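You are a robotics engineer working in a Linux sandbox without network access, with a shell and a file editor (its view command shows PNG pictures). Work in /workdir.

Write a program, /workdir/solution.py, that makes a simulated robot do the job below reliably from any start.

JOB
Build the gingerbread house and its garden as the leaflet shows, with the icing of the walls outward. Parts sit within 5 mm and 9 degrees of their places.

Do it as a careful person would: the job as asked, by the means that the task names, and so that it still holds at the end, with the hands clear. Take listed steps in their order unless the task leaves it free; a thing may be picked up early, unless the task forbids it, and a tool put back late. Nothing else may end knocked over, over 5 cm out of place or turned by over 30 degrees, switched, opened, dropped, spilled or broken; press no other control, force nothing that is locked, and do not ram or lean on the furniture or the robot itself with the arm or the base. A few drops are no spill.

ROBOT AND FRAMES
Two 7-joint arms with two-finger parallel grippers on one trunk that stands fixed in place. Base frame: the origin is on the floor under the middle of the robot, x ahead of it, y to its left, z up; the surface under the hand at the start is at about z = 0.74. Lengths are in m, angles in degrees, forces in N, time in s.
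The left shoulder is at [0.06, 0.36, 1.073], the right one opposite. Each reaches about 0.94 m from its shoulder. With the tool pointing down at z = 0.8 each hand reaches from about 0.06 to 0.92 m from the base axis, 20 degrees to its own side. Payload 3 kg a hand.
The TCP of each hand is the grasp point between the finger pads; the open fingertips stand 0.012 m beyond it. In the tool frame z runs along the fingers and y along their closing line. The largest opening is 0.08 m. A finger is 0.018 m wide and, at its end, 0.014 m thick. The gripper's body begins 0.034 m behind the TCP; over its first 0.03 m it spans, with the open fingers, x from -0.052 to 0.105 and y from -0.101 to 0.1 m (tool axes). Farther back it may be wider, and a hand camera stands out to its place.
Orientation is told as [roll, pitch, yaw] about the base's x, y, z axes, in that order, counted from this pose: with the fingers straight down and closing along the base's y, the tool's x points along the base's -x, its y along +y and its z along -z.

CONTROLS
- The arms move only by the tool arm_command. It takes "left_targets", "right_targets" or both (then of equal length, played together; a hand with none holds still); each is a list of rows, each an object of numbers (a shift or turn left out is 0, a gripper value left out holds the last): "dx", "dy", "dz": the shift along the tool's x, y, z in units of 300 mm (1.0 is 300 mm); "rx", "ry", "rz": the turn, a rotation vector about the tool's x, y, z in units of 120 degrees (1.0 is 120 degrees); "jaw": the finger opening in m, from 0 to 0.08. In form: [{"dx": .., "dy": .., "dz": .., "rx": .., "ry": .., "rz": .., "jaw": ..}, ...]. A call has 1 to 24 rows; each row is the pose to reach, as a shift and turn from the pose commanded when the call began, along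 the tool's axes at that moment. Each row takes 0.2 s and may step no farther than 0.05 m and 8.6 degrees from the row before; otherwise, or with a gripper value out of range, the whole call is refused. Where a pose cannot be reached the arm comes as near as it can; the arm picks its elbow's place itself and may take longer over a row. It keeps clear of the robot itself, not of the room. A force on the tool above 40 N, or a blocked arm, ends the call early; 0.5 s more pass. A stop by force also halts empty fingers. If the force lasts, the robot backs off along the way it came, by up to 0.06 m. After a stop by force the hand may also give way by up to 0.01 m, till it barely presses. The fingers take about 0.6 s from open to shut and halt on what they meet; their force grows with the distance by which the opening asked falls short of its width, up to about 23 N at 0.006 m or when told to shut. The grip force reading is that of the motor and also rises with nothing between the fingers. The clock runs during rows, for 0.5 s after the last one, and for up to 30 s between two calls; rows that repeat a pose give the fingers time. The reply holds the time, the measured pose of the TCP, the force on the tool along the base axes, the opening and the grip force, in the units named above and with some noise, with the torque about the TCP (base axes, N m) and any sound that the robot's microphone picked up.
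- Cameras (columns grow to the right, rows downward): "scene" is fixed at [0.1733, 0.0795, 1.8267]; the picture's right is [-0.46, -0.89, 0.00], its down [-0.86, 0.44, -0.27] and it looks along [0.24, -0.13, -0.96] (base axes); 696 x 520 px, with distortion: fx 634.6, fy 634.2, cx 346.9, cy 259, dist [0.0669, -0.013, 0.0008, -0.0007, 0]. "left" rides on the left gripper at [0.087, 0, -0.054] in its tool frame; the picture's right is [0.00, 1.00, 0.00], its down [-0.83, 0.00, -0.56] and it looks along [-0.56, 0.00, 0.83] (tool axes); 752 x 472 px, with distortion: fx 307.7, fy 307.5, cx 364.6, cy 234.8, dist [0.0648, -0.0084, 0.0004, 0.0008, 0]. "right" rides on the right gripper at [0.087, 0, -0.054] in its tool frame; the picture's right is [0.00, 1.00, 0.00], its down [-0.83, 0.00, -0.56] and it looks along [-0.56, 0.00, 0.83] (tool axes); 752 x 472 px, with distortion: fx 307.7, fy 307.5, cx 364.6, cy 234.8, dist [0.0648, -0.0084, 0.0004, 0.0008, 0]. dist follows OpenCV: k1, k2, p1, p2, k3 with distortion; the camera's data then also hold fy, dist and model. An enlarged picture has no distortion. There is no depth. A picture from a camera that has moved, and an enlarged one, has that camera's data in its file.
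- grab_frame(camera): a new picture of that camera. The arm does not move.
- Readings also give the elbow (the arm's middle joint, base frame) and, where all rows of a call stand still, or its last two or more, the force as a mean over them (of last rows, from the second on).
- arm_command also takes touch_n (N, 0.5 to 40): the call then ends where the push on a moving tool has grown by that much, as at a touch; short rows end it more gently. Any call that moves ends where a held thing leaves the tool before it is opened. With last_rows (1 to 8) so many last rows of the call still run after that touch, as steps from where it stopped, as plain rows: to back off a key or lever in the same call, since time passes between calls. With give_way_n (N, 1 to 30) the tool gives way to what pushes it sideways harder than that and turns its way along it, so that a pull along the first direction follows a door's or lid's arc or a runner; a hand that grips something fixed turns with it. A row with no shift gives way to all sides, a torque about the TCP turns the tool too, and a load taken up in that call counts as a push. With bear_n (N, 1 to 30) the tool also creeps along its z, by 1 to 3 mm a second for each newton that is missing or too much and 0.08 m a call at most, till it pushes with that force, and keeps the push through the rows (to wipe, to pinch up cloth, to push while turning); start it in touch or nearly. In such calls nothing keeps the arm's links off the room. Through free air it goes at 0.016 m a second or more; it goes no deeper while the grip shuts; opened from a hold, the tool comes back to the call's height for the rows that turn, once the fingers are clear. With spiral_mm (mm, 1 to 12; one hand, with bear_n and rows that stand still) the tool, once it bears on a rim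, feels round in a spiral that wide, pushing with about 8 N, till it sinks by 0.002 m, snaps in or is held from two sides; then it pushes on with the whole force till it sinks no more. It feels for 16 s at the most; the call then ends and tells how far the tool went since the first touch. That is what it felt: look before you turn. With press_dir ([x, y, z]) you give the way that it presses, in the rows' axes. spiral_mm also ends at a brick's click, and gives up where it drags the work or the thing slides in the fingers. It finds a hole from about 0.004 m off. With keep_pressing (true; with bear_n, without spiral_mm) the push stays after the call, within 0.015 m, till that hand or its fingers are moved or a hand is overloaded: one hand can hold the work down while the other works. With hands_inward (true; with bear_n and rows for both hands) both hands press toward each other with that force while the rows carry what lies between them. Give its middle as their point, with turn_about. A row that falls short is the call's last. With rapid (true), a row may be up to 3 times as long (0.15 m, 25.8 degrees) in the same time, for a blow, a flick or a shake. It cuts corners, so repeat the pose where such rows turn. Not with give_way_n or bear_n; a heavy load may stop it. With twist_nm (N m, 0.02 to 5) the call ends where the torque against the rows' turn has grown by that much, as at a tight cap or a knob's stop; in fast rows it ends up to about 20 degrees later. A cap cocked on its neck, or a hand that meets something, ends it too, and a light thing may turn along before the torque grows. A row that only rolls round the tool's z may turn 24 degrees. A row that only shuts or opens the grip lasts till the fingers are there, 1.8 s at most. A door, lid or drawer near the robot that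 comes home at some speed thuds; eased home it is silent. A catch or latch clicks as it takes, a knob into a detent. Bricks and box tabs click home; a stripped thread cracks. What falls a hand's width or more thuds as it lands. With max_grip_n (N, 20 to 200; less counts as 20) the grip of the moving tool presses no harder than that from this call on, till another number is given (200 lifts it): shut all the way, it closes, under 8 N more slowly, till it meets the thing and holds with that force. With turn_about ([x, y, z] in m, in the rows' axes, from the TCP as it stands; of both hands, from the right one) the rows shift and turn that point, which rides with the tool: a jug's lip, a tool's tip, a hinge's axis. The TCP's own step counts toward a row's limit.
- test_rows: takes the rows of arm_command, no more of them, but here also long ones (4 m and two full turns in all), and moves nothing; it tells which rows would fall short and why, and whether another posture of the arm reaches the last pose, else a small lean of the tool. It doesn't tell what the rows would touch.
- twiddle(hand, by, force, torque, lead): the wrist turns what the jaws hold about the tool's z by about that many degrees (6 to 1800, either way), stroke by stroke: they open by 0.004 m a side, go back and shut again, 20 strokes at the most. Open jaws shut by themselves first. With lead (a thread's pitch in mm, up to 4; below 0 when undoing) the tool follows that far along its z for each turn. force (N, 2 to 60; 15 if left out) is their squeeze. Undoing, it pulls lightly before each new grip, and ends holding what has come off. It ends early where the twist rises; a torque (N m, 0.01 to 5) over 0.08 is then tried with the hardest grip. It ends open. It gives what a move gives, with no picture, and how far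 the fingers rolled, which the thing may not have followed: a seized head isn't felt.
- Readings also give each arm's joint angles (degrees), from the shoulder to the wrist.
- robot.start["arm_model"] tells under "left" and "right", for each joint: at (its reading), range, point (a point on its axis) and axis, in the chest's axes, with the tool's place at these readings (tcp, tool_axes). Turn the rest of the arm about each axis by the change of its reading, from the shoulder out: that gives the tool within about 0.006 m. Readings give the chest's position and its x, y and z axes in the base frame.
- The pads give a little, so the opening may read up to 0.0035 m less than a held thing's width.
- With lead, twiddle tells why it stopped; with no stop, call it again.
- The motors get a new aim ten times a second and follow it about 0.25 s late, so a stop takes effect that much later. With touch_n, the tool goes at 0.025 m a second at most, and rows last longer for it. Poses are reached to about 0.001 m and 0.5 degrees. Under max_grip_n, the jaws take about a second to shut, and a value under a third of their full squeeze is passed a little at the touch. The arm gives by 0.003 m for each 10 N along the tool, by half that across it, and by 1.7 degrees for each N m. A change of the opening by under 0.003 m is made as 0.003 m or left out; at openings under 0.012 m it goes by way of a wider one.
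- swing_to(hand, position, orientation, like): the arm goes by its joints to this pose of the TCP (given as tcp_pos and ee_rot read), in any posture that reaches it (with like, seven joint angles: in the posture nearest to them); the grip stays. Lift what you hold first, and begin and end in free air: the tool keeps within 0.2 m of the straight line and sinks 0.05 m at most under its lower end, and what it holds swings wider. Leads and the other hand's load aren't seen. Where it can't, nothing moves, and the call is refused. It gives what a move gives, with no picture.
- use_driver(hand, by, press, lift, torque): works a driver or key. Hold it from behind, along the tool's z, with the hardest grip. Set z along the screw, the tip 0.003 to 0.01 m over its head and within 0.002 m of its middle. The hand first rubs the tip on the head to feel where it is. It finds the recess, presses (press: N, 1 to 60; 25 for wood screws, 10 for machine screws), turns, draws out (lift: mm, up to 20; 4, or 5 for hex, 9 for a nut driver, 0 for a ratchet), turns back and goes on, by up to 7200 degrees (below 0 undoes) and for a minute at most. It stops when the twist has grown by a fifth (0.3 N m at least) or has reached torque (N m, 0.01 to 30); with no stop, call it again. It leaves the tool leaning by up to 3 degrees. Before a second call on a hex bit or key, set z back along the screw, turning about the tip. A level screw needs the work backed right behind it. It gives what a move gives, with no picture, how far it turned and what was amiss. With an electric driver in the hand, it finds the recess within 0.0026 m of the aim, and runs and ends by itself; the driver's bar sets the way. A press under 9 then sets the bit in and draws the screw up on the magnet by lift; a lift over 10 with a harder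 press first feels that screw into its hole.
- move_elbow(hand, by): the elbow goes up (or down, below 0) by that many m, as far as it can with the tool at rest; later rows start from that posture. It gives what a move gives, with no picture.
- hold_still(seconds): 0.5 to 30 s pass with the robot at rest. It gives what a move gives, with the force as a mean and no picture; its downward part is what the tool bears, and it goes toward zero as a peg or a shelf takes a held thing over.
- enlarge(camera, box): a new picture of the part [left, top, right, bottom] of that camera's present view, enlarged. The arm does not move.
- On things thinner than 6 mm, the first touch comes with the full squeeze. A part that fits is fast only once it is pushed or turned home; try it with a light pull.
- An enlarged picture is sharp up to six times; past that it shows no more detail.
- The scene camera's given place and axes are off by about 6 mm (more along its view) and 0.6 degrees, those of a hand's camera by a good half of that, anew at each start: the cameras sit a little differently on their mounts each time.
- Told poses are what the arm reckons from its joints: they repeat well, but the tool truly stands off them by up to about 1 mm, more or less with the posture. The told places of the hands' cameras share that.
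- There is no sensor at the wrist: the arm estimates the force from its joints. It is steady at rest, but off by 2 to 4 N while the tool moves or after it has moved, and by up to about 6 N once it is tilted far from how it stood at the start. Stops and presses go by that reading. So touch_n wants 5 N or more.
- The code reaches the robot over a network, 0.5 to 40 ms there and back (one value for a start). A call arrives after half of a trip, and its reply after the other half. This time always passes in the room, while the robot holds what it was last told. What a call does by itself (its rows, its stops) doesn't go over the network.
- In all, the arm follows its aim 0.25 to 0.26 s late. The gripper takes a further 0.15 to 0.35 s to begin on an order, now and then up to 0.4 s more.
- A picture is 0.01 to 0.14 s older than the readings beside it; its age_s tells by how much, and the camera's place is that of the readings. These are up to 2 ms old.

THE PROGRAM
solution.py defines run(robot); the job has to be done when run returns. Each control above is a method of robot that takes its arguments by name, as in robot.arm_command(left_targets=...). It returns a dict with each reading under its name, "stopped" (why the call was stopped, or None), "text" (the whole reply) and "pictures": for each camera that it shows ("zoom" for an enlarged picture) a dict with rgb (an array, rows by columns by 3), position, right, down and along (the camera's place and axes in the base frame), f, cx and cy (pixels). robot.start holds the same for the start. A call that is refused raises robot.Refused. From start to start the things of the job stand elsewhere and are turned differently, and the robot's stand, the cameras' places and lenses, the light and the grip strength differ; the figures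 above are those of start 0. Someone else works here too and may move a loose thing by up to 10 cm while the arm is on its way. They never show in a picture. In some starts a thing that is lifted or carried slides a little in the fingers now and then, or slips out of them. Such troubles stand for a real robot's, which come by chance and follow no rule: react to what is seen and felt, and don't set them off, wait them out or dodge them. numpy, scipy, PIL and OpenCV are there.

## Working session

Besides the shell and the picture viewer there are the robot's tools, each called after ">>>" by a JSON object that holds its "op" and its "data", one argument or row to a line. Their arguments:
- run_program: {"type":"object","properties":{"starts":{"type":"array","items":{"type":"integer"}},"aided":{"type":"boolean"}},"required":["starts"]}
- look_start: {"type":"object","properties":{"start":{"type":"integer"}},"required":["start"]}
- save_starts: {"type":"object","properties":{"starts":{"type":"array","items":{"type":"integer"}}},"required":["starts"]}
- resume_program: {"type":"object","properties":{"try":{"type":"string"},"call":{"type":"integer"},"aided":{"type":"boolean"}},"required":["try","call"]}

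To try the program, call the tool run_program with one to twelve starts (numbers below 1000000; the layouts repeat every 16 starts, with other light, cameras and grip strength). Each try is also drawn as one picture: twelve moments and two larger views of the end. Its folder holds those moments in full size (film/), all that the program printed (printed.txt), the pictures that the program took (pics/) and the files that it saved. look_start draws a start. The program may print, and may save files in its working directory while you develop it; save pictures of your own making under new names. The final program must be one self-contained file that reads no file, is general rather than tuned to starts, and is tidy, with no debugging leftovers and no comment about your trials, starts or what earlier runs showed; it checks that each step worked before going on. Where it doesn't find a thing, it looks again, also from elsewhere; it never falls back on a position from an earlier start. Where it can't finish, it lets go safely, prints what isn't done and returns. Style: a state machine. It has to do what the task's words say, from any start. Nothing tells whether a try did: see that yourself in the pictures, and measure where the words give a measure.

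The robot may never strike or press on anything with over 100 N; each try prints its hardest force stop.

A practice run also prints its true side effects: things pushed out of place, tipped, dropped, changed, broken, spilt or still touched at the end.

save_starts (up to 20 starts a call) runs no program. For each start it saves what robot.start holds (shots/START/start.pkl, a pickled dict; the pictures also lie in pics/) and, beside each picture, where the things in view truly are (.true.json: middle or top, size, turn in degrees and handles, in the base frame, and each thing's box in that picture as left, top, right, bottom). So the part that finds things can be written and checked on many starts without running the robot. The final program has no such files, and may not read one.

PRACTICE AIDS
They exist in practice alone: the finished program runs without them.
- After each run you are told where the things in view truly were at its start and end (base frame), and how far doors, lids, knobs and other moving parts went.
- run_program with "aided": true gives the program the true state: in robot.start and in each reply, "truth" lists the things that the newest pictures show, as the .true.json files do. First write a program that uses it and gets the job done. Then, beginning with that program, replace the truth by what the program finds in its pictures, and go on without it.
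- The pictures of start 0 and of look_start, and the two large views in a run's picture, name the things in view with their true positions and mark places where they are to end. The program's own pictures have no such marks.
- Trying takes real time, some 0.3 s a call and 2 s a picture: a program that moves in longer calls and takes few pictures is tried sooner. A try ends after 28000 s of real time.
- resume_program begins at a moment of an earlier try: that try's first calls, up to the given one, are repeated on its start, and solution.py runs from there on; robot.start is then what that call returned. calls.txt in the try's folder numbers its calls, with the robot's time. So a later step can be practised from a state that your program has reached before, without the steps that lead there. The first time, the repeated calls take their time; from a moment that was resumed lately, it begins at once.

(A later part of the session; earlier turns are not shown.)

>>> {"op": "run_program", "data": {
  "starts": [129,130,131,132,133,134,135,136,137,138,139,140]
}}

```text
start 129: the program ran to its end; ended at 2408 s after 1212 calls; force stops 0; side effects: none; picture: runs/053_start129/film.png
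truly, at the start (base frame, m): iced house base middle [0.439, 0.036, 0.75], turned -96.0 degrees; back gable middle [0.555, 0.367, 0.798], turned -90.0 degrees; front gable middle [0.5, 0.283, 0.798], turned -90.0 degrees; side wall middle [0.445, 0.378, 0.781], turned -90.0 degrees; side wall middle [0.445, 0.272, 0.781], turned -90.0 degrees; lower tree half middle [0.39, 0.378, 0.783], turned -90.0 degrees; gingerbread fence middle [0.335, 0.378, 0.767], turned -90.0 degrees; lower tree half middle [0.39, 0.272, 0.783], turned -90.0 degrees; gingerbread fence middle [0.335, 0.272, 0.767], turned -90.0 degrees; upper tree half middle [0.555, 0.255, 0.782], turned -90.0 degrees; roof panel middle [0.52, -0.216, 0.769], turned -110.0 degrees; candy cane middle [0.371, -0.204, 0.782], turned -92.0 degrees; upper tree half middle [0.5, 0.395, 0.782], turned -90.0 degrees; roof panel middle [0.505, -0.326, 0.769], turned -92.0 degrees; candy cane middle [0.367, -0.34, 0.782], turned -91.0 degrees; sugar stick middle [0.417, -0.272, 0.765], turned -92.0 degrees
truly, at the end (base frame, m): iced house base middle [0.439, 0.036, 0.75], turned -96.0 degrees; back gable middle [0.514, 0.029, 0.8], turned 84.0 degrees; front gable middle [0.423, 0.038, 0.8], turned -96.0 degrees; side wall middle [0.473, 0.075, 0.783], turned 174.0 degrees; side wall middle [0.464, -0.009, 0.783], turned -6.0 degrees; lower tree half middle [0.494, 0.138, 0.785], turned -96.0 degrees; gingerbread fence middle [0.36, 0.143, 0.769], turned -96.0 degrees; lower tree half middle [0.472, -0.075, 0.785], turned -96.0 degrees; gingerbread fence middle [0.34, -0.052, 0.769], turned -96.0 degrees; upper tree half middle [0.494, 0.138, 0.798], turned -6.0 degrees; roof panel middle [0.472, 0.07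, 0.844], turned -96.0 degrees; candy cane middle [0.395, 0.117, 0.784], turned 84.0 degrees; upper tree half middle [0.471, -0.076, 0.798], turned 174.0 degrees; roof panel middle [0.465, -0.003, 0.844], turned -96.0 degrees; candy cane middle [0.38, -0.034, 0.784], turned -96.0 degrees; sugar stick middle [0.47, 0.033, 0.861], turned -6.0 degrees
lollipop, carry: the right hand was held up
lollipop, carry: the right hand was held up
lollipop, verify: the part does not sit in its place
green gumdrop, carry: the right hand was held up
fence, seat: the part was held up 9 mm over its place
lollipop: no longer in its place

start 130: the program ran to its end; ended at 1658 s after 851 calls; force stops 0; side effects: none; picture: runs/053_start130/film.png
truly, at the start (base frame, m): iced house base middle [0.565, -0.07, 0.75], turned -90.0 degrees; back gable middle [0.667, 0.257, 0.798], turned -92.0 degrees; front gable middle [0.609, 0.175, 0.798], turned -92.0 degrees; side wall middle [0.557, 0.271, 0.781], turned -92.0 degrees; side wall middle [0.554, 0.166, 0.781], turned -92.0 degrees; lower tree half middle [0.502, 0.273, 0.783], turned -92.0 degrees; gingerbread fence middle [0.447, 0.275, 0.767], turned -92.0 degrees; lower tree half middle [0.499, 0.167, 0.783], turned -92.0 degrees; gingerbread fence middle [0.444, 0.169, 0.767], turned -92.0 degrees; upper tree half middle [0.663, 0.145, 0.782], turned -92.0 degrees; roof panel middle [0.61, -0.32, 0.769], turned -91.0 degrees; candy cane middle [0.472, -0.303, 0.782], turned -91.0 degrees; upper tree half middle [0.612, 0.287, 0.782], turned -92.0 degrees; roof panel middle [0.608, -0.424, 0.769], turned -91.0 degrees; candy cane middle [0.469, -0.439, 0.782], turned -91.0 degrees; sugar stick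 middle [0.519, -0.37, 0.765], turned -91.0 degrees
truly, at the end (base frame, m): iced house base middle [0.565, -0.07, 0.75], turned -90.0 degrees; back gable middle [0.641, -0.07, 0.8], turned 90.0 degrees; front gable middle [0.548, -0.07, 0.8], turned -90.0 degrees; side wall middle [0.594, -0.028, 0.783], turned -180.0 degrees; side wall middle [0.594, -0.112, 0.783], turned 0.0 degrees; lower tree half middle [0.608, 0.038, 0.785], turned -90.0 degrees; gingerbread fence middle [0.474, 0.028, 0.769], turned -90.0 degrees; lower tree half middle [0.609, -0.177, 0.785], turned -90.0 degrees; gingerbread fence middle [0.474, -0.168, 0.769], turned -90.0 degrees; upper tree half middle [0.609, -0.177, 0.798], turned -180.0 degrees; roof panel middle [0.594, -0.033, 0.844], turned -90.0 degrees; candy cane middle [0.513, -0.145, 0.784], turned -90.0 degrees; upper tree half middle [0.608, 0.039, 0.798], turned -179.0 degrees; roof panel middle [0.594, -0.106, 0.844], turned -90.0 degrees; candy cane middle [0.513, 0.006, 0.784], turned 89.0 degrees; sugar stick middle [0.594, -0.07, 0.861], turned 0.0 degrees
lollipop, verify: the part does not sit in its place
lollipop, verify: the part does not sit in its place

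start 131: the program ran to its end; ended at 1711 s after 848 calls; force stops 0; side effects: none; picture: runs/053_start131/film.png
truly, at the start (base frame, m): iced house base middle [0.483, -0.002, 0.75], turned -90.0 degrees; back gable middle [0.555, 0.317, 0.798], turned -90.0 degrees; front gable middle [0.5, 0.233, 0.798], turned -90.0 degrees; side wall middle [0.445, 0.328, 0.781], turned -90.0 degrees; side wall middle [0.445, 0.222, 0.781], turned -90.0 degrees; lower tree half middle [0.39, 0.328, 0.783], turned -90.0 degrees; gingerbread fence middle [0.335, 0.328, 0.767], turned -90.0 degrees; lower tree half middle [0.39, 0.222, 0.783], turned -90.0 degrees; gingerbread fence middle [0.335, 0.222, 0.767], turned -90.0 degrees; upper tree half middle [0.555, 0.205, 0.782], turned -90.0 degrees; roof panel middle [0.529, -0.273, 0.769], turned -92.0 degrees; candy cane middle [0.392, -0.255, 0.782], turned -92.0 degrees; upper tree half middle [0.5, 0.345, 0.782], turned -90.0 degrees; roof panel middle [0.565, -0.396, 0.769], turned -95.0 degrees; candy cane middle [0.388, -0.39, 0.782], turned -91.0 degrees; sugar stick middle [0.438, -0.322, 0.765], turned -92.0 degrees
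truly, at the end (base frame, m): iced house base middle [0.483, -0.002, 0.75], turned -90.0 degrees; back gable middle [0.559, -0.002, 0.8], turned 90.0 degrees; front gable middle [0.467, -0.002, 0.8], turned -90.0 degrees; side wall middle [0.513, 0.04, 0.783], turned -180.0 degrees; side wall middle [0.513, -0.044, 0.783], turned 1.0 degrees; lower tree half middle [0.526, 0.107, 0.785], turned 91.0 degrees; gingerbread fence middle [0.392, 0.096, 0.769], turned -90.0 degrees; lower tree half middle [0.527, -0.11, 0.785], turned -90.0 degrees; gingerbread fence middle [0.393, -0.101, 0.769], turned -90.0 degrees; upper tree half middle [0.527, -0.111, 0.798], turned -180.0 degrees; roof panel middle [0.513, -0.039, 0.844], turned -90.0 degrees; candy cane middle [0.432, -0.078, 0.784], turned -89.0 degrees; upper tree half middle [0.525, 0.107, 0.798], turned -179.0 degrees; roof panel middle [0.512, 0.034, 0.844], turned -90.0 degrees; candy cane middle [0.43, 0.073, 0.784], turned 91.0 degrees; sugar stick middle [0.513, -0.002, 0.861], turned -180.0 degrees
lollipop: no longer in its place

start 132: the program ran to its end; ended at 1803 s after 888 calls; force stops 0; side effects: none; picture: runs/053_start132/film.png
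truly, at the start (base frame, m): iced house base middle [0.487, 0.037, 0.75], turned -94.0 degrees; back gable middle [0.555, 0.367, 0.798], turned -90.0 degrees; front gable middle [0.5, 0.283, 0.798], turned -90.0 degrees; side wall middle [0.445, 0.378, 0.781], turned -90.0 degrees; side wall middle [0.445, 0.272, 0.781], turned -90.0 degrees; lower tree half middle [0.39, 0.378, 0.783], turned -90.0 degrees; gingerbread fence middle [0.335, 0.378, 0.767], turned -90.0 degrees; lower tree half middle [0.39, 0.272, 0.783], turned -90.0 degrees; gingerbread fence middle [0.335, 0.272, 0.767], turned -90.0 degrees; upper tree half middle [0.555, 0.255, 0.782], turned -90.0 degrees; roof panel middle [0.517, -0.213, 0.769], turned -90.0 degrees; candy cane middle [0.379, -0.199, 0.782], turned -90.0 degrees; upper tree half middle [0.5, 0.395, 0.782], turned -90.0 degrees; roof panel middle [0.581, -0.334, 0.769], turned 12.0 degrees; candy cane middle [0.379, -0.335, 0.782], turned -90.0 degrees; sugar stick middle [0.427, -0.265, 0.765], turned -90.0 degrees
truly, at the end (base frame, m): iced house base middle [0.487, 0.037, 0.75], turned -94.0 degrees; back gable middle [0.563, 0.031, 0.8], turned 85.0 degrees; front gable middle [0.471, 0.038, 0.8], turned -94.0 degrees; side wall middle [0.521, 0.076, 0.783], turned 176.0 degrees; side wall middle [0.514, -0.008, 0.783], turned -4.0 degrees; lower tree half middle [0.539, 0.141, 0.785], turned 86.0 degrees; gingerbread fence middle [0.404, 0.141, 0.769], turned -94.0 degrees; lower tree half middle [0.523, -0.074, 0.785], turned -94.0 degrees; gingerbread fence middle [0.39, -0.055, 0.769], turned -94.0 degrees; upper tree half middle [0.522, -0.074, 0.798], turned 176.0 degrees; roof panel middle [0.514, -0.002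, 0.844], turned -94.0 degrees; candy cane middle [0.43, -0.034, 0.784], turned -96.0 degrees; upper tree half middle [0.539, 0.141, 0.798], turned 176.0 degrees; roof panel middle [0.52, 0.071, 0.844], turned 86.0 degrees; candy cane middle [0.441, 0.116, 0.784], turned 86.0 degrees; sugar stick middle [0.518, 0.034, 0.861], turned -4.0 degrees
side wall, carry: the left arm was stopped: stopped (left hand): the held thing left the tool; the commanded pose is now the measured one
side wall, carry: the left arm was stopped: stopped (left hand): the held thing left the tool; the commanded pose is now the measured one
upper tree half, carry: the left arm was stopped: stopped (left hand): the held thing left the tool; the commanded pose is now the measured one

start 133: the program ran to its end; ended at 1639 s after 840 calls; force stops 0; side effects: none; picture: runs/053_start133/film.png
truly, at the start (base frame, m): iced house base middle [0.42, 0.025, 0.75], turned 178.0 degrees; back gable middle [0.552, 0.348, 0.798], turned -97.0 degrees; front gable middle [0.487, 0.272, 0.798], turned -97.0 degrees; side wall middle [0.445, 0.373, 0.781], turned -97.0 degrees; side wall middle [0.431, 0.268, 0.781], turned -97.0 degrees; lower tree half middle [0.39, 0.38, 0.783], turned -97.0 degrees; gingerbread fence middle [0.336, 0.388, 0.767], turned -97.0 degrees; lower tree half middle [0.376, 0.275, 0.783], turned -97.0 degrees; gingerbread fence middle [0.322, 0.282, 0.767], turned -97.0 degrees; upper tree half middle [0.538, 0.237, 0.782], turned -97.0 degrees; roof panel middle [0.535, -0.164, 0.769], turned -85.0 degrees; candy cane middle [0.379, -0.199, 0.782], turned -90.0 degrees; upper tree half middle [0.501, 0.383, 0.782], turned -97.0 degrees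; roof panel middle [0.54, -0.317, 0.769], turned 28.0 degrees; candy cane middle [0.379, -0.335, 0.782], turned -90.0 degrees; sugar stick middle [0.316, -0.112, 0.747], turned -31.0 degrees
truly, at the end (base frame, m): iced house base middle [0.42, 0.025, 0.75], turned 178.0 degrees; back gable middle [0.417, -0.051, 0.8], turned -2.0 degrees; front gable middle [0.42, 0.042, 0.8], turned 178.0 degrees; side wall middle [0.46, -0.006, 0.783], turned 88.0 degrees; lower tree half middle [0.526, -0.023, 0.785], turned -2.0 degrees; gingerbread fence middle [0.521, 0.111, 0.769], turned 178.0 degrees; lower tree half middle [0.311, -0.015, 0.785], turned -2.0 degrees; gingerbread fence middle [0.326, 0.118, 0.769], turned 178.0 degrees; upper tree half middle [0.31, -0.016, 0.798], turned -92.0 degrees; roof panel middle [0.455, -0.006, 0.844], turned 178.0 degrees; candy cane middle [0.498, 0.075, 0.784], turned 0.0 degrees; upper tree half middle [0.526, -0.023, 0.798], turned -92.0 degrees; roof panel middle [0.382, -0.003, 0.844], turned 178.0 degrees; candy cane middle [0.346, 0.08, 0.784], turned 178.0 degrees; sugar stick middle [0.419, -0.005, 0.861], turned 88.0 degrees; red gumdrop middle [0.443, 0.077, 0.764], turned 174.0 degrees
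lollipop, verify: the part does not sit in its place
fence, seat: the part was held up 3 mm over its place

start 134: the program ran to its end; ended at 1789 s after 927 calls; force stops 0; side effects: none; picture: runs/053_start134/film.png
truly, at the start (base frame, m): iced house base middle [0.584, -0.016, 0.75], turned -91.0 degrees; back gable middle [0.654, 0.319, 0.798], turned -88.0 degrees; front gable middle [0.602, 0.233, 0.798], turned -88.0 degrees; side wall middle [0.544, 0.326, 0.781], turned -88.0 degrees; side wall middle [0.548, 0.22, 0.781], turned -88.0 degrees; lower tree half middle [0.489, 0.324, 0.783], turned -88.0 degrees; gingerbread fence middle [0.434, 0.322, 0.767], turned -88.0 degrees; lower tree half middle [0.493, 0.218, 0.783], turned -88.0 degrees; gingerbread fence middle [0.438, 0.216, 0.767], turned -88.0 degrees; upper tree half middle [0.658, 0.207, 0.782], turned -88.0 degrees; roof panel middle [0.616, -0.272, 0.769], turned -89.0 degrees; candy cane middle [0.477, -0.259, 0.782], turned -89.0 degrees; upper tree half middle [0.598, 0.345, 0.782], turned -88.0 degrees; roof panel middle [0.663, -0.387, 0.769], turned 150.0 degrees; candy cane middle [0.479, -0.395, 0.782], turned -89.0 degrees; sugar stick middle [0.526, -0.325, 0.765], turned -89.0 degrees
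truly, at the end (base frame, m): iced house base middle [0.584, -0.016, 0.75], turned -91.0 degrees; back gable middle [0.66, -0.017, 0.8], turned 89.0 degrees; front gable middle [0.568, -0.015, 0.8], turned -91.0 degrees; side wall middle [0.615, 0.025, 0.783], turned 179.0 degrees; lower tree half middle [0.63, 0.091, 0.785], turned 89.0 degrees; gingerbread fence middle [0.496, 0.083, 0.769], turned -91.0 degrees; lower tree half middle [0.626, -0.125, 0.785], turned -91.0 degrees; gingerbread fence middle [0.493, -0.112, 0.769], turned -91.0 degrees; upper tree half middle [0.625, -0.125, 0.798], turned 179.0 degrees; roof panel middle [0.615, 0.02, 0.844], turned -91.0 degrees; candy cane middle [0.531, -0.091, 0.784], turned -89.0 degrees; upper tree half middle [0.629, 0.091, 0.798], turned -1.0 degrees; roof panel middle [0.613, -0.053, 0.844], turned -91.0 degrees; candy cane middle [0.534, 0.06, 0.784], turned 88.0 degrees; sugar stick middle [0.615, -0.016, 0.861], turned -1.0 degrees; red gumdrop middle [0.495, -0.035, 0.764], turned 73.0 degrees
lower tree half, seat: the part was held up 7 mm over its place
lollipop: no longer in its place
lollipop, verify: the part does not sit in its place
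lollipop: no longer in its place
lollipop, verify: the part does not sit in its place

start 135: the program ran to its end; ended at 1993 s after 999 calls; force stops 0; side effects: none; picture: runs/053_start135/film.png
truly, at the start (base frame, m): iced house base middle [0.471, -0.118, 0.75], turned -89.0 degrees; back gable middle [0.55, 0.206, 0.798], turned -94.0 degrees; front gable middle [0.488, 0.126, 0.798], turned -94.0 degrees; side wall middle [0.441, 0.225, 0.781], turned -94.0 degrees; side wall middle [0.433, 0.119, 0.781], turned -94.0 degrees; lower tree half middle [0.386, 0.229, 0.783], turned -94.0 degrees; gingerbread fence middle [0.331, 0.234, 0.767], turned -94.0 degrees; lower tree half middle [0.378, 0.124, 0.783], turned -94.0 degrees; gingerbread fence middle [0.323, 0.128, 0.767], turned -94.0 degrees; upper tree half middle [0.541, 0.094, 0.782], turned -94.0 degrees; roof panel middle [0.514, -0.376, 0.769], turned -92.0 degrees; candy cane middle [0.376, -0.357, 0.782], turned -92.0 degrees; upper tree half middle [0.497, 0.238, 0.782], turned -94.0 degrees; roof panel middle [0.586, -0.504, 0.768], turned -116.0 degrees; candy cane middle [0.372, -0.493, 0.782], turned -92.0 degrees; sugar stick middle [0.422, -0.425, 0.765], turned -92.0 degrees
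truly, at the end (base frame, m): iced house base middle [0.47, -0.118, 0.75], turned -89.0 degrees; back gable middle [0.546, -0.117, 0.8], turned 90.0 degrees; front gable middle [0.454, -0.118, 0.8], turned -89.0 degrees; side wall middle [0.5, -0.075, 0.783], turned -179.0 degrees; side wall middle [0.5, -0.159, 0.783], turned 1.0 degrees; lower tree half middle [0.513, -0.009, 0.785], turned -89.0 degrees; gingerbread fence middle [0.38, -0.02, 0.769], turned -90.0 degrees; lower tree half middle [0.515, -0.225, 0.785], turned -90.0 degrees; gingerbread fence middle [0.381, -0.217, 0.769], turned -90.0 degrees; upper tree half middle [0.515, -0.225, 0.798], turned -179.0 degrees; roof panel middle [0.501, -0.155, 0.844], turned 90.0 degrees; candy cane middle [0.419, -0.193, 0.784], turned -89.0 degrees; upper tree half middle [0.512, -0.009, 0.798], turned -179.0 degrees; roof panel middle [0.5, -0.081, 0.844], turned -90.0 degrees; candy cane middle [0.418, -0.043, 0.784], turned 90.0 degrees; sugar stick middle [0.5, -0.118, 0.861], turned 0.0 degrees
back gable, seat: the left hand was held up
roof panel, carry: the right hand was held up
lower tree half, seat: the part was held up 17 mm over its place
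fence, pick: the right hand was held up

start 136: the program ran to its end; ended at 1927 s after 1026 calls; force stops 0; side effects: none; picture: runs/053_start136/film.png
truly, at the start (base frame, m): iced house base middle [0.577, 0.043, 0.75], turned 18.0 degrees; back gable middle [0.698, 0.363, 0.798], turned -90.0 degrees; front gable middle [0.642, 0.279, 0.798], turned -90.0 degrees; side wall middle [0.588, 0.375, 0.781], turned -90.0 degrees; side wall middle [0.587, 0.269, 0.781], turned -90.0 degrees; lower tree half middle [0.533, 0.375, 0.783], turned -90.0 degrees; gingerbread fence middle [0.478, 0.375, 0.767], turned -90.0 degrees; lower tree half middle [0.532, 0.269, 0.783], turned -90.0 degrees; gingerbread fence middle [0.477, 0.269, 0.767], turned -90.0 degrees; upper tree half middle [0.697, 0.251, 0.782], turned -90.0 degrees; roof panel middle [0.669, -0.215, 0.769], turned -90.0 degrees; candy cane middle [0.531, -0.201, 0.782], turned -90.0 degrees; upper tree half middle [0.643, 0.391, 0.782], turned -90.0 degrees; roof panel middle [0.676, -0.335, 0.769], turned 25.0 degrees; candy cane middle [0.531, -0.337, 0.782], turned -90.0 degrees; sugar stick middle [0.596, -0.131, 0.747], turned -1.0 degrees
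truly, at the end (base frame, m): iced house base middle [0.576, 0.043, 0.75], turned 17.0 degrees; back gable middle [0.553, 0.115, 0.8], turned -162.0 degrees; front gable middle [0.581, 0.028, 0.8], turned 18.0 degrees; side wall middle [0.528, 0.059, 0.783], turned -73.0 degrees; lower tree half middle [0.461, 0.053, 0.785], turned -163.0 degrees; gingerbread fence middle [0.51, -0.072, 0.769], turned 17.0 degrees; lower tree half middle [0.666, 0.117, 0.785], turned 17.0 degrees; gingerbread fence middle [0.696, -0.014, 0.769], turned 17.0 degrees; upper tree half middle [0.666, 0.117, 0.798], turned -73.0 degrees; roof panel middle [0.532, 0.061, 0.844], turned 18.0 degrees; candy cane middle [0.52, -0.029, 0.784], turned -162.0 degrees; upper tree half middle [0.46, 0.052, 0.798], turned -73.0 degrees; roof panel middle [0.602, 0.082, 0.844], turned 18.0 degrees; candy cane middle [0.664, 0.016, 0.784], turned 17.0 degrees; sugar stick middle [0.567, 0.071, 0.861], turned -72.0 degrees; red gumdrop middle [0.572, -0.012, 0.764], turned -161.0 degrees
side wall, seat: the left hand was held up
side wall, verify: the part does not sit in its place
side wall, align: the left hand was held up
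lollipop: no longer in its place
lollipop, verify: the part does not sit in its place
lollipop, verify: the part does not sit in its place
lollipop, verify: the part does not sit in its place
lollipop, verify: the part does not sit in its place

start 137: the program ran to its end; ended at 1715 s after 830 calls; force stops 0; side effects: none; picture: runs/053_start137/film.png
truly, at the start (base frame, m): iced house base middle [0.425, -0.02, 0.75], turned 14.0 degrees; back gable middle [0.546, 0.318, 0.798], turned -89.0 degrees; front gable middle [0.493, 0.233, 0.798], turned -89.0 degrees; side wall middle [0.436, 0.327, 0.781], turned -89.0 degrees; side wall middle [0.438, 0.221, 0.781], turned -89.0 degrees; lower tree half middle [0.381, 0.325, 0.783], turned -89.0 degrees; gingerbread fence middle [0.326, 0.324, 0.767], turned -89.0 degrees; lower tree half middle [0.383, 0.219, 0.783], turned -89.0 degrees; gingerbread fence middle [0.328, 0.218, 0.767], turned -89.0 degrees; upper tree half middle [0.549, 0.206, 0.782], turned -89.0 degrees; roof panel middle [0.51, -0.274, 0.769], turned -92.0 degrees; candy cane middle [0.373, -0.255, 0.782], turned -92.0 degrees; upper tree half middle [0.49, 0.345, 0.782], turned -89.0 degrees; roof panel middle [0.527, -0.395, 0.769], turned 14.0 degrees; candy cane middle [0.368, -0.391, 0.782], turned -92.0 degrees; sugar stick middle [0.419, -0.323, 0.765], turned -92.0 degrees
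truly, at the end (base frame, m): iced house base middle [0.425, -0.02, 0.75], turned 14.0 degrees; back gable middle [0.407, 0.054, 0.8], turned -167.0 degrees; front gable middle [0.428, -0.036, 0.8], turned 13.0 degrees; side wall middle [0.378, -0.001, 0.783], turned -76.0 degrees; lower tree half middle [0.309, -0.003, 0.785], turned 14.0 degrees; gingerbread fence middle [0.351, -0.131, 0.769], turned 14.0 degrees; lower tree half middle [0.519, 0.047, 0.785], turned 14.0 degrees; gingerbread fence middle [0.542, -0.084, 0.769], turned 14.0 degrees; upper tree half middle [0.52, 0.047, 0.798], turned -76.0 degrees; roof panel middle [0.382, 0.0, 0.844], turned 13.0 degrees; candy cane middle [0.364, -0.089, 0.784], turned -166.0 degrees; upper tree half middle [0.31, -0.004, 0.798], turned -76.0 degrees; roof panel middle [0.454, 0.017, 0.844], turned 13.0 degrees; candy cane middle [0.511, -0.053, 0.784], turned 15.0 degrees; sugar stick middle [0.418, 0.008, 0.861], turned 103.0 degrees; red gumdrop middle [0.418, -0.076, 0.764], turned 18.0 degrees
lollipop, verify: the part does not sit in its place
lollipop: no longer in its place
lollipop: no longer in its place

start 138: the program ran to its end; ended at 2048 s after 1014 calls; force stops 0; side effects: none; picture: runs/053_start138/film.png
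truly, at the start (base frame, m): iced house base middle [0.515, 0.03, 0.75], turned -90.0 degrees; back gable middle [0.605, 0.367, 0.798], turned -90.0 degrees; front gable middle [0.55, 0.283, 0.798], turned -90.0 degrees; side wall middle [0.495, 0.378, 0.781], turned -90.0 degrees; side wall middle [0.495, 0.272, 0.781], turned -90.0 degrees; lower tree half middle [0.44, 0.378, 0.783], turned -90.0 degrees; gingerbread fence middle [0.385, 0.378, 0.767], turned -90.0 degrees; lower tree half middle [0.44, 0.272, 0.783], turned -90.0 degrees; gingerbread fence middle [0.385, 0.272, 0.767], turned -90.0 degrees; upper tree half middle [0.605, 0.255, 0.782], turned -90.0 degrees; roof panel middle [0.567, -0.213, 0.769], turned -90.0 degrees; candy cane middle [0.429, -0.198, 0.782], turned -90.0 degrees; upper tree half middle [0.55, 0.395, 0.782], turned -90.0 degrees; roof panel middle [0.585, -0.322, 0.769], turned -123.0 degrees; candy cane middle [0.429, -0.334, 0.782], turned -90.0 degrees; sugar stick middle [0.477, -0.265, 0.765], turned -90.0 degrees
truly, at the end (base frame, m): iced house base middle [0.515, 0.03, 0.75], turned -90.0 degrees; back gable middle [0.591, 0.03, 0.8], turned 90.0 degrees; front gable middle [0.499, 0.03, 0.8], turned -90.0 degrees; side wall middle [0.544, -0.012, 0.783], turned 0.0 degrees; lower tree half middle [0.559, 0.138, 0.785], turned 90.0 degrees; gingerbread fence middle [0.425, 0.129, 0.769], turned -90.0 degrees; lower tree half middle [0.559, -0.078, 0.785], turned -90.0 degrees; gingerbread fence middle [0.425, -0.068, 0.769], turned -90.0 degrees; upper tree half middle [0.558, 0.138, 0.798], turned -1.0 degrees; roof panel middle [0.544, -0.007, 0.844], turned -90.0 degrees; candy cane middle [0.463, -0.046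, 0.784], turned -90.0 degrees; upper tree half middle [0.558, -0.078, 0.798], turned 0.0 degrees; roof panel middle [0.544, 0.067, 0.844], turned -90.0 degrees; candy cane middle [0.463, 0.106, 0.784], turned 90.0 degrees; sugar stick middle [0.544, 0.03, 0.861], turned 180.0 degrees; red gumdrop middle [0.426, 0.009, 0.764], turned -157.0 degrees
roof panel, seat: the part was held up 3 mm over its place
sugar stick, carry: the right arm was stopped: stopped (right hand): the held thing left the tool; the commanded pose is now the measured one
upper tree half, carry: the left hand was held up
upper tree half, align: the base was not seen in its place

start 139: the program ran to its end; ended at 1813 s after 861 calls; force stops 0; side effects: none; picture: runs/053_start139/film.png
truly, at the start (base frame, m): iced house base middle [0.567, -0.053, 0.75], turned 91.0 degrees; back gable middle [0.655, 0.267, 0.798], turned -90.0 degrees; front gable middle [0.6, 0.183, 0.798], turned -90.0 degrees; side wall middle [0.545, 0.278, 0.781], turned -90.0 degrees; side wall middle [0.545, 0.172, 0.781], turned -90.0 degrees; lower tree half middle [0.49, 0.278, 0.783], turned -90.0 degrees; gingerbread fence middle [0.435, 0.278, 0.767], turned -90.0 degrees; lower tree half middle [0.49, 0.172, 0.783], turned -90.0 degrees; gingerbread fence middle [0.435, 0.172, 0.767], turned -90.0 degrees; upper tree half middle [0.655, 0.155, 0.782], turned -90.0 degrees; roof panel middle [0.624, -0.291, 0.769], turned 144.0 degrees; candy cane middle [0.476, -0.306, 0.782], turned -92.0 degrees; upper tree half middle [0.6, 0.295, 0.782], turned -90.0 degrees; roof panel middle [0.611, -0.428, 0.769], turned -91.0 degrees; candy cane middle [0.473, -0.442, 0.782], turned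 -91.0 degrees; sugar stick middle [0.522, -0.374, 0.765], turned -91.0 degrees
truly, at the end (base frame, m): iced house base middle [0.567, -0.053, 0.75], turned 91.0 degrees; back gable middle [0.491, -0.054, 0.8], turned -89.0 degrees; front gable middle [0.583, -0.053, 0.8], turned 91.0 degrees; side wall middle [0.538, -0.096, 0.783], turned 1.0 degrees; lower tree half middle [0.525, -0.162, 0.785], turned -89.0 degrees; gingerbread fence middle [0.659, -0.15, 0.769], turned 91.0 degrees; lower tree half middle [0.522, 0.054, 0.785], turned -89.0 degrees; gingerbread fence middle [0.656, 0.046, 0.769], turned 91.0 degrees; upper tree half middle [0.522, 0.055, 0.798], turned -179.0 degrees; roof panel middle [0.536, -0.017, 0.844], turned 91.0 degrees; candy cane middle [0.618, 0.024, 0.784], turned 90.0 degrees; upper tree half middle [0.525, -0.162, 0.798], turned -179.0 degrees; roof panel middle [0.538, -0.09, 0.844], turned -89.0 degrees; candy cane middle [0.621, -0.128, 0.784], turned -89.0 degrees; sugar stick middle [0.537, -0.054, 0.861], turned 1.0 degrees; red gumdrop middle [0.62, -0.073, 0.764], turned 110.0 degrees
lower tree half, seat: the part was held up 9 mm over its place
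fence, carry: the right hand was held up

start 140: the program did not end by itself; ended at 1011 s after 557 calls; force stops 0; side effects: none; picture: runs/053_start140/film.png
truly, at the start (base frame, m): iced house base middle [0.615, -0.01, 0.75], turned -85.0 degrees; back gable middle [0.687, 0.32, 0.798], turned -91.0 degrees; front gable middle [0.631, 0.237, 0.798], turned -91.0 degrees; side wall middle [0.577, 0.332, 0.781], turned -91.0 degrees; side wall middle [0.576, 0.226, 0.781], turned -91.0 degrees; lower tree half middle [0.522, 0.333, 0.783], turned -91.0 degrees; gingerbread fence middle [0.467, 0.333, 0.767], turned -91.0 degrees; lower tree half middle [0.521, 0.227, 0.783], turned -91.0 degrees; gingerbread fence middle [0.466, 0.227, 0.767], turned -91.0 degrees; upper tree half middle [0.686, 0.208, 0.782], turned -91.0 degrees; roof panel middle [0.648, -0.351, 0.769], turned 4.0 degrees; candy cane middle [0.529, -0.248, 0.782], turned -90.0 degrees; upper tree half middle [0.632, 0.349, 0.782], turned -91.0 degrees; roof panel middle [0.747, -0.378, 0.767], turned 5.0 degrees; candy cane middle [0.529, -0.384, 0.782], turned -90.0 degrees; sugar stick middle [0.577, -0.315, 0.765], turned -90.0 degrees
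truly, at the end (base frame, m): iced house base middle [0.615, -0.01, 0.75], turned -85.0 degrees; back gable middle [0.69, -0.005, 0.8], turned 95.0 degrees; front gable middle [0.599, -0.012, 0.8], turned -85.0 degrees; side wall middle [0.641, 0.034, 0.783], turned -175.0 degrees; side wall middle [0.647, -0.05, 0.783], turned 5.0 degrees; lower tree half middle [0.65, 0.101, 0.785], turned -86.0 degrees; gingerbread fence middle [0.467, 0.333, 0.767], turned -91.0 degrees; lower tree half middle [0.667, -0.114, 0.785], turned -85.0 degrees; gingerbread fence middle [0.466, 0.227, 0.767], turned -91.0 degrees; upper tree half middle [0.667, -0.114, 0.798], turned -175.0 degrees; roof panel middle [0.642, 0.028, 0.844], turned 95.0 degrees; candy cane middle [0.529, -0.248, 0.782], turned -90.0 degrees; upper tree half middle [0.649, 0.101, 0.798], turned 4.0 degrees; roof panel middle [0.648, -0.045, 0.844], turned 95.0 degrees; candy cane middle [0.529, -0.384, 0.782], turned -90.0 degrees; sugar stick middle [0.646, -0.008, 0.861], turned 5.0 degrees
lower tree half, carry: the left arm was stopped: stopped (left hand): the held thing left the tool; the commanded pose is now the measured one
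lollipop, seat: the part slipped out of the fingers
```

```bash
cd /workdir; cp -r dev/src dev/src_bak15; cat runs/053_start140/printed.txt | tail; tail -22 runs/053_start140/calls.txt | tr '\n' ';'; echo; ls -la --time-style=full-iso runs/053_start140 | head -20; ls -lat --time-style=full-iso runs/053_start140/pics | head -8; ls -lat --time-style=full-iso runs/053_start129/pics | head -3;  ls -la --time-style=full-iso runs/053_start1*/printed.txt | cut -c30-
```

```text
lower tree half, carry: the left arm was stopped: stopped (left hand): the held thing left the tool; the commanded pose is now the measured one
lollipop, seat: the part slipped out of the fingers
536 970.9 s arm_command;537 972.0 s arm_command;538 973.3 s arm_command;539 974.6 s arm_command;540 976.8 s swing_to;541 977.8 s hold_still;542 977.8 s grab_frame;543 980.4 s swing_to;544 982.9 s swing_to;545 983.9 s hold_still;546 983.9 s grab_frame;547 987.3 s swing_to;548 990.4 s swing_to;549 991.5 s hold_still;550 991.5 s grab_frame;551 1003.9 s swing_to;552 1004.9 s hold_still;553 1004.9 s enlarge;554 1007.6 s swing_to;555 1010.0 s swing_to;556 1011.0 s hold_still;557 1011.0 s enlarge;
total 1888
drwxr-xr-x   4 agent agent    4096 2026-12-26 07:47:25.284666075 +0000 .
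drwxr-xr-x 203 agent agent    4096 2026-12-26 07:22:21.796611124 +0000 ..
-rw-r--r--   1 agent agent   12525 1970-01-01 00:00:00.000000000 +0000 calls.txt
drwxr-xr-x   2 agent agent    4096 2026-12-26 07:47:21.916665952 +0000 film
-rw-r--r--   1 agent agent 1737270 1970-01-01 00:00:00.000000000 +0000 film.png
drwxr-xr-x   2 agent agent   12288 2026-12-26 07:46:51.284664833 +0000 pics
-rw-r--r--   1 agent agent     196 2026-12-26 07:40:30.374503157 +0000 printed.txt
-rw-r--r--   1 agent agent  144859 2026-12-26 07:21:41.537669601 +0000 solution.py
total 59596
drwxr-xr-x 4 agent agent   4096 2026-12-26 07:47:25.284666075 +0000 ..
drwxr-xr-x 2 agent agent  12288 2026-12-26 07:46:51.284664833 +0000 .
-rw-r--r-- 1 agent agent    271 1970-01-01 00:00:00.000000000 +0000 000_left.json
-rw-r--r-- 1 agent agent 548826 1970-01-01 00:00:00.000000000 +0000 000_left.png
-rw-r--r-- 1 agent agent    274 1970-01-01 00:00:00.000000000 +0000 000_right.json
-rw-r--r-- 1 agent agent 580484 1970-01-01 00:00:00.000000000 +0000 000_right.png
-rw-r--r-- 1 agent agent    275 1970-01-01 00:00:00.000000000 +0000 000_scene.json
total 112672
drwxr-xr-x 4 agent agent   4096 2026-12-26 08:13:50.584724017 +0000 ..
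drwxr-xr-x 2 agent agent  20480 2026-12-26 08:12:36.432721306 +0000 .
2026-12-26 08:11:39.392719222 +0000 runs/053_start129/printed.txt
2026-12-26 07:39:38.628649019 +0000 runs/053_start130/printed.txt
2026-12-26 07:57:17.464687719 +0000 runs/053_start131/printed.txt
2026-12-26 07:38:47.852647163 +0000 runs/053_start132/printed.txt
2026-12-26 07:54:57.648682609 +0000 runs/053_start133/printed.txt
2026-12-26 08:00:06.568693900 +0000 runs/053_start134/printed.txt
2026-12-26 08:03:17.624700882 +0000 runs/053_start135/printed.txt
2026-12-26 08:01:40.240697323 +0000 runs/053_start136/printed.txt
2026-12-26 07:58:12.936689746 +0000 runs/053_start137/printed.txt
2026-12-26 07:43:22.752657211 +0000 runs/053_start138/printed.txt
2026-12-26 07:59:38.888692888 +0000 runs/053_start139/printed.txt
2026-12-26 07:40:30.374503157 +0000 runs/053_start140/printed.txt
```

View /workdir/runs/053_start140/film.png

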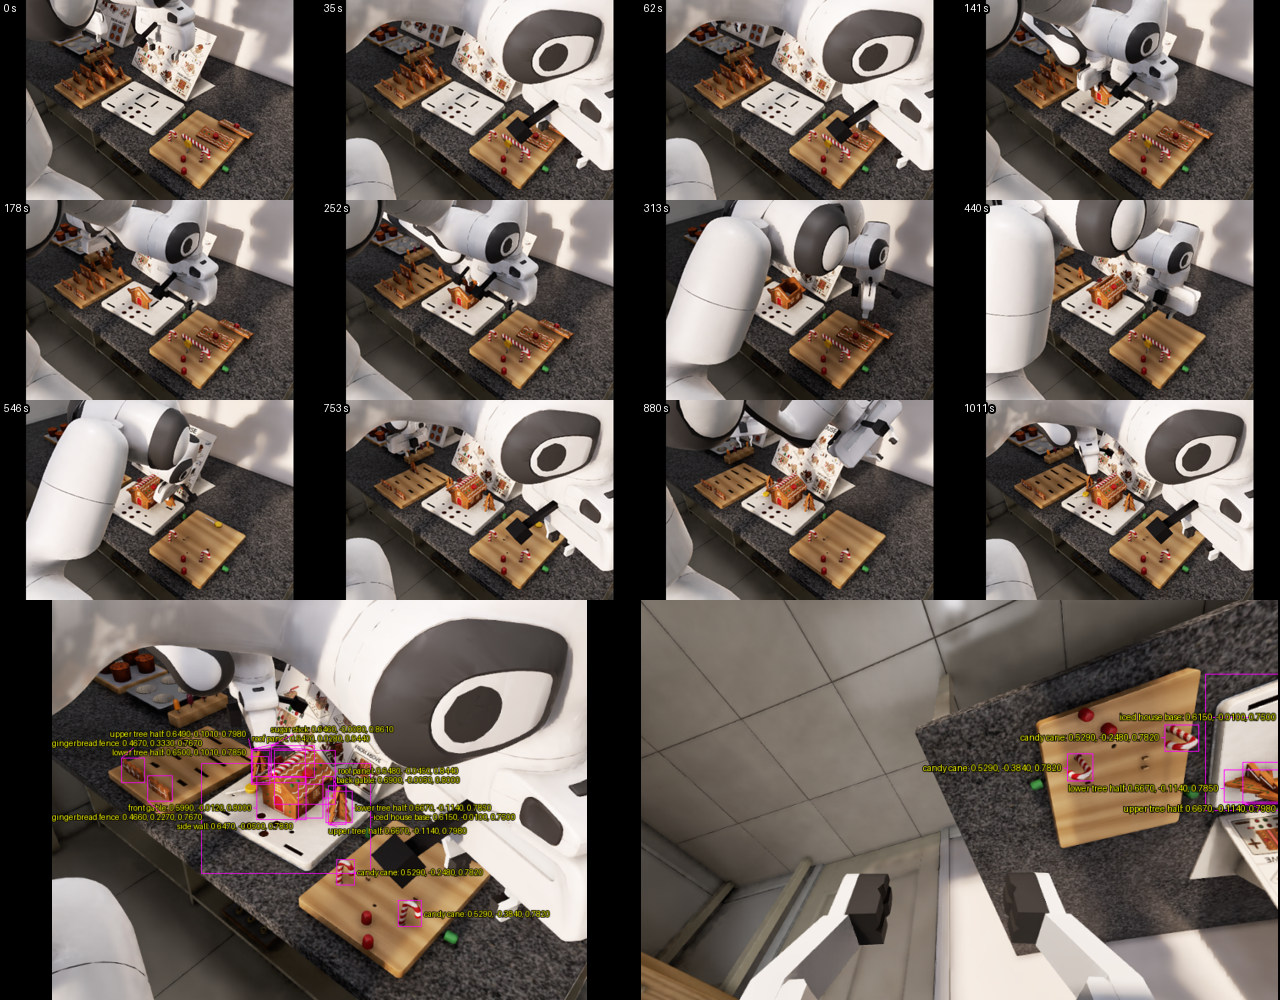

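```bash
cd /workdir/dev; cat callpics.py; python callpics.py 053_start140 542 546 550 553 557; free -m; nproc; cat /sys/fs/cgroup/memory.max /sys/fs/cgroup/memory.events /sys/fs/cgroup/memory.peak 2>/dev/null; grep -h "cpu" ../runs/04[4-7]_*/log.txt | grep -v END | awk '{print $2}' | sort -n | tail -12 | tr '\n' ' '; cat t62.py | head -30; cat off.py | head -40
```

```text
"""callpics.py RUN call call ... : the raw pictures taken at (or just after) those calls"""
from show import *
d=glob.glob(f'/workdir/runs/*{sys.argv[1]}')[-1]
calls=[l.split() for l in open(d+'/calls.txt') if l[0].isdigit()]
ns=[int(l[0]) for l in calls if l[3] in('grab_frame','enlarge')]
fs=sorted((g for g in glob.glob(d+'/pics/*.png') if '/000_' not in g),key=lambda g:int(os.path.basename(g).split('_')[0]))
ims=[]
for a in sys.argv[2:]:
    k=int(np.searchsorted(ns,int(a))); im=cv2.resize(cv2.imread(fs[k]),(500,314)); cv2.putText(im,str(ns[k])+os.path.basename(fs[k]),(4,16),0,.55,(0,255,255),2); ims.append(im)
while len(ims)%3: ims.append(0*ims[0])
cv2.imwrite('/workdir/pics/a.png',np.vstack([np.hstack(ims[i:i+3]) for i in range(0,len(ims),3)]))
               total        used        free      shared  buff/cache   available
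Mem:            3984         455        3218          13         569        3529
Swap:              0           0           0
2
54.5 56.4 57.5 57.8 58.3 58.4 59.0 59.1 59.5 59.9 60.1 69.6 from t50 import *
ims=[]
for run,step,ns in (('043_start33',13,(0,1,2)),('043_start40',0,(0,2,3)),('043_start38',1,(0,)),('043_start42',1,(0,)),('043_start35',None,(0,1))):
   d,R=load(run)
   if step is None: step=[R['rec'][k]['step'] for k in sweeps(run)][-1]
   ks=[k for k in sweeps(run) if R['rec'][k]['step']==step]
   for n in ns:
    j,vs,kind,mid=lost(run,ks[n]); w=j.world; t=time.time(); sc=w.scene()
    area=np.r_[mid[:2]-260,w.table+3],np.r_[mid[:2]+260,w.table+80]
    S=Search(kind,[kind.shape.colours[-1]],vs,sc,w.floor); seeds=S.seeds(area,6); F=S.fits(seeds)
    print(run,ks[n],kind.name,[(round(float(f.quality),2),py(f.pose).round().astype(int).tolist()) for f in F[:3]],round(time.time()-t))
    for v in vs[:3]:
        im=draw(v,[Body(kind.shape,f.pose) for f in F[:1]],sc); s=im.shape[1]/v.size[0]; c=v.project(seeds[0] if seeds else mid)[0]; c=(np.clip(c,(120,88),v.size-(120,88))*s).astype(int); a,b=int(120*s),int(88*s)
        ims.append(cv2.resize(im[max(c[1]-b,0):c[1]+b,max(c[0]-a,0):c[0]+a],(260,190)))
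grid(ims,6)
"""offline helpers"""
import pickle,time,sys,os
from sol import *
np.set_printoptions(precision=2,suppress=True,linewidth=170)
def campose(p):
    T=np.eye(4); T[:3,:3]=Rotation.from_matrix(np.array([p['right'],p['down'],p['along']]).T).as_matrix(); T[:3,3]=np.array(p['position'])*1000; return T
def toolpose(rep,h): return frame(np.array(rep[h+'_tcp_pos'])*1000,*rep[h+'_ee_rot'])@DOWN
def handbodies(T,w): return [Body(PALM,T),Body(FINGER,T@frame((0,w/2,0))),Body(FINGER,T@HALF_TURN@frame((0,w/2,0)))]
def mkview(e,corr=None,gain=1):
    T=campose(e['p']); T=T if corr is None else corr(e['h'],T)
    return View(e['p'],T,handbodies(toolpose(e['rep'],e['h']),e['rep'][e['h']+'_grip_width']*1000),gain)
def draw(view,bodies,scene=None,zoom=1,crop=None,edges=False,size=None):
    im=np.clip(view.rgb,0,255).astype(np.uint8)[...,::-1].copy(); o=np.zeros(2)
    if crop is not None:
        c,ins=view.project(crop.centre[None]); r=1.35*crop.shape.radius*view.focus[0]/norm(crop.centre-view.origin)+6
        if size: zoom=size/(2*r)
        o=c[0]-r; n=size or int(2*r*zoom)
        im=cv2.warpAffine(im,np.array([[zoom,0,-o[0]*zoom],[0,zoom,-o[1]*zoom]],float),(n,n),flags=cv2.INTER_CUBIC)
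    elif zoom!=1: im=cv2.warpAffine(im,np.array([[zoom,0,0],[0,zoom,0]],float),(int(im.shape[1]*zoom),int(im.shape[0]*zoom)),flags=cv2.INTER_CUBIC)
    for b in bodies:
        sc=[x for x in (scene if scene is not None else bodies) if x is not b and x.shape is not b.shape or norm(x.centre-b.centre)>12]
        pts=view.outline(b,sc)[1]
        for u in view.project(pts)[0]: cv2.circle(im,tuple(((u-o)*zoom*8).astype(int)),6,(255,255,0),-1,cv2.LINE_AA,3)
        if edges and (e:=view.edges(b,sc,2)):
            for u in view.project(e.seen)[0]: cv2.circle(im,tuple(((u-o)*zoom*8).astype(int)),6,(255,0,255),-1,cv2.LINE_AA,3)
    return im
def grid(ims,cols,f='/workdir/pics/a.png',scale=1):
    h=max(i.shape[0] for i in ims);w=max(i.shape[1] for i in ims);rows=-(-len(ims)//cols)
    M=np.zeros((h*rows,w*cols,3),np.uint8)
    for k,i in enumerate(ims): M[k//cols*h:k//cols*h+i.shape[0],k%cols*w:k%cols*w+i.shape[1]]=i
    if scale!=1: M=cv2.resize(M,None,fx=scale,fy=scale,interpolation=cv2.INTER_AREA)
    cv2.imwrite(f,M)
def label(im,s): cv2.putText(im,s,(2,12),0,.42,(0,0,0),3); cv2.putText(im,s,(2,12),0,.42,(0,255,255),1); return im
def py(T): return np.r_[T[:3,3],Rotation.from_matrix(T[:3,:3]).as_euler('xyz',degrees=True)]
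```

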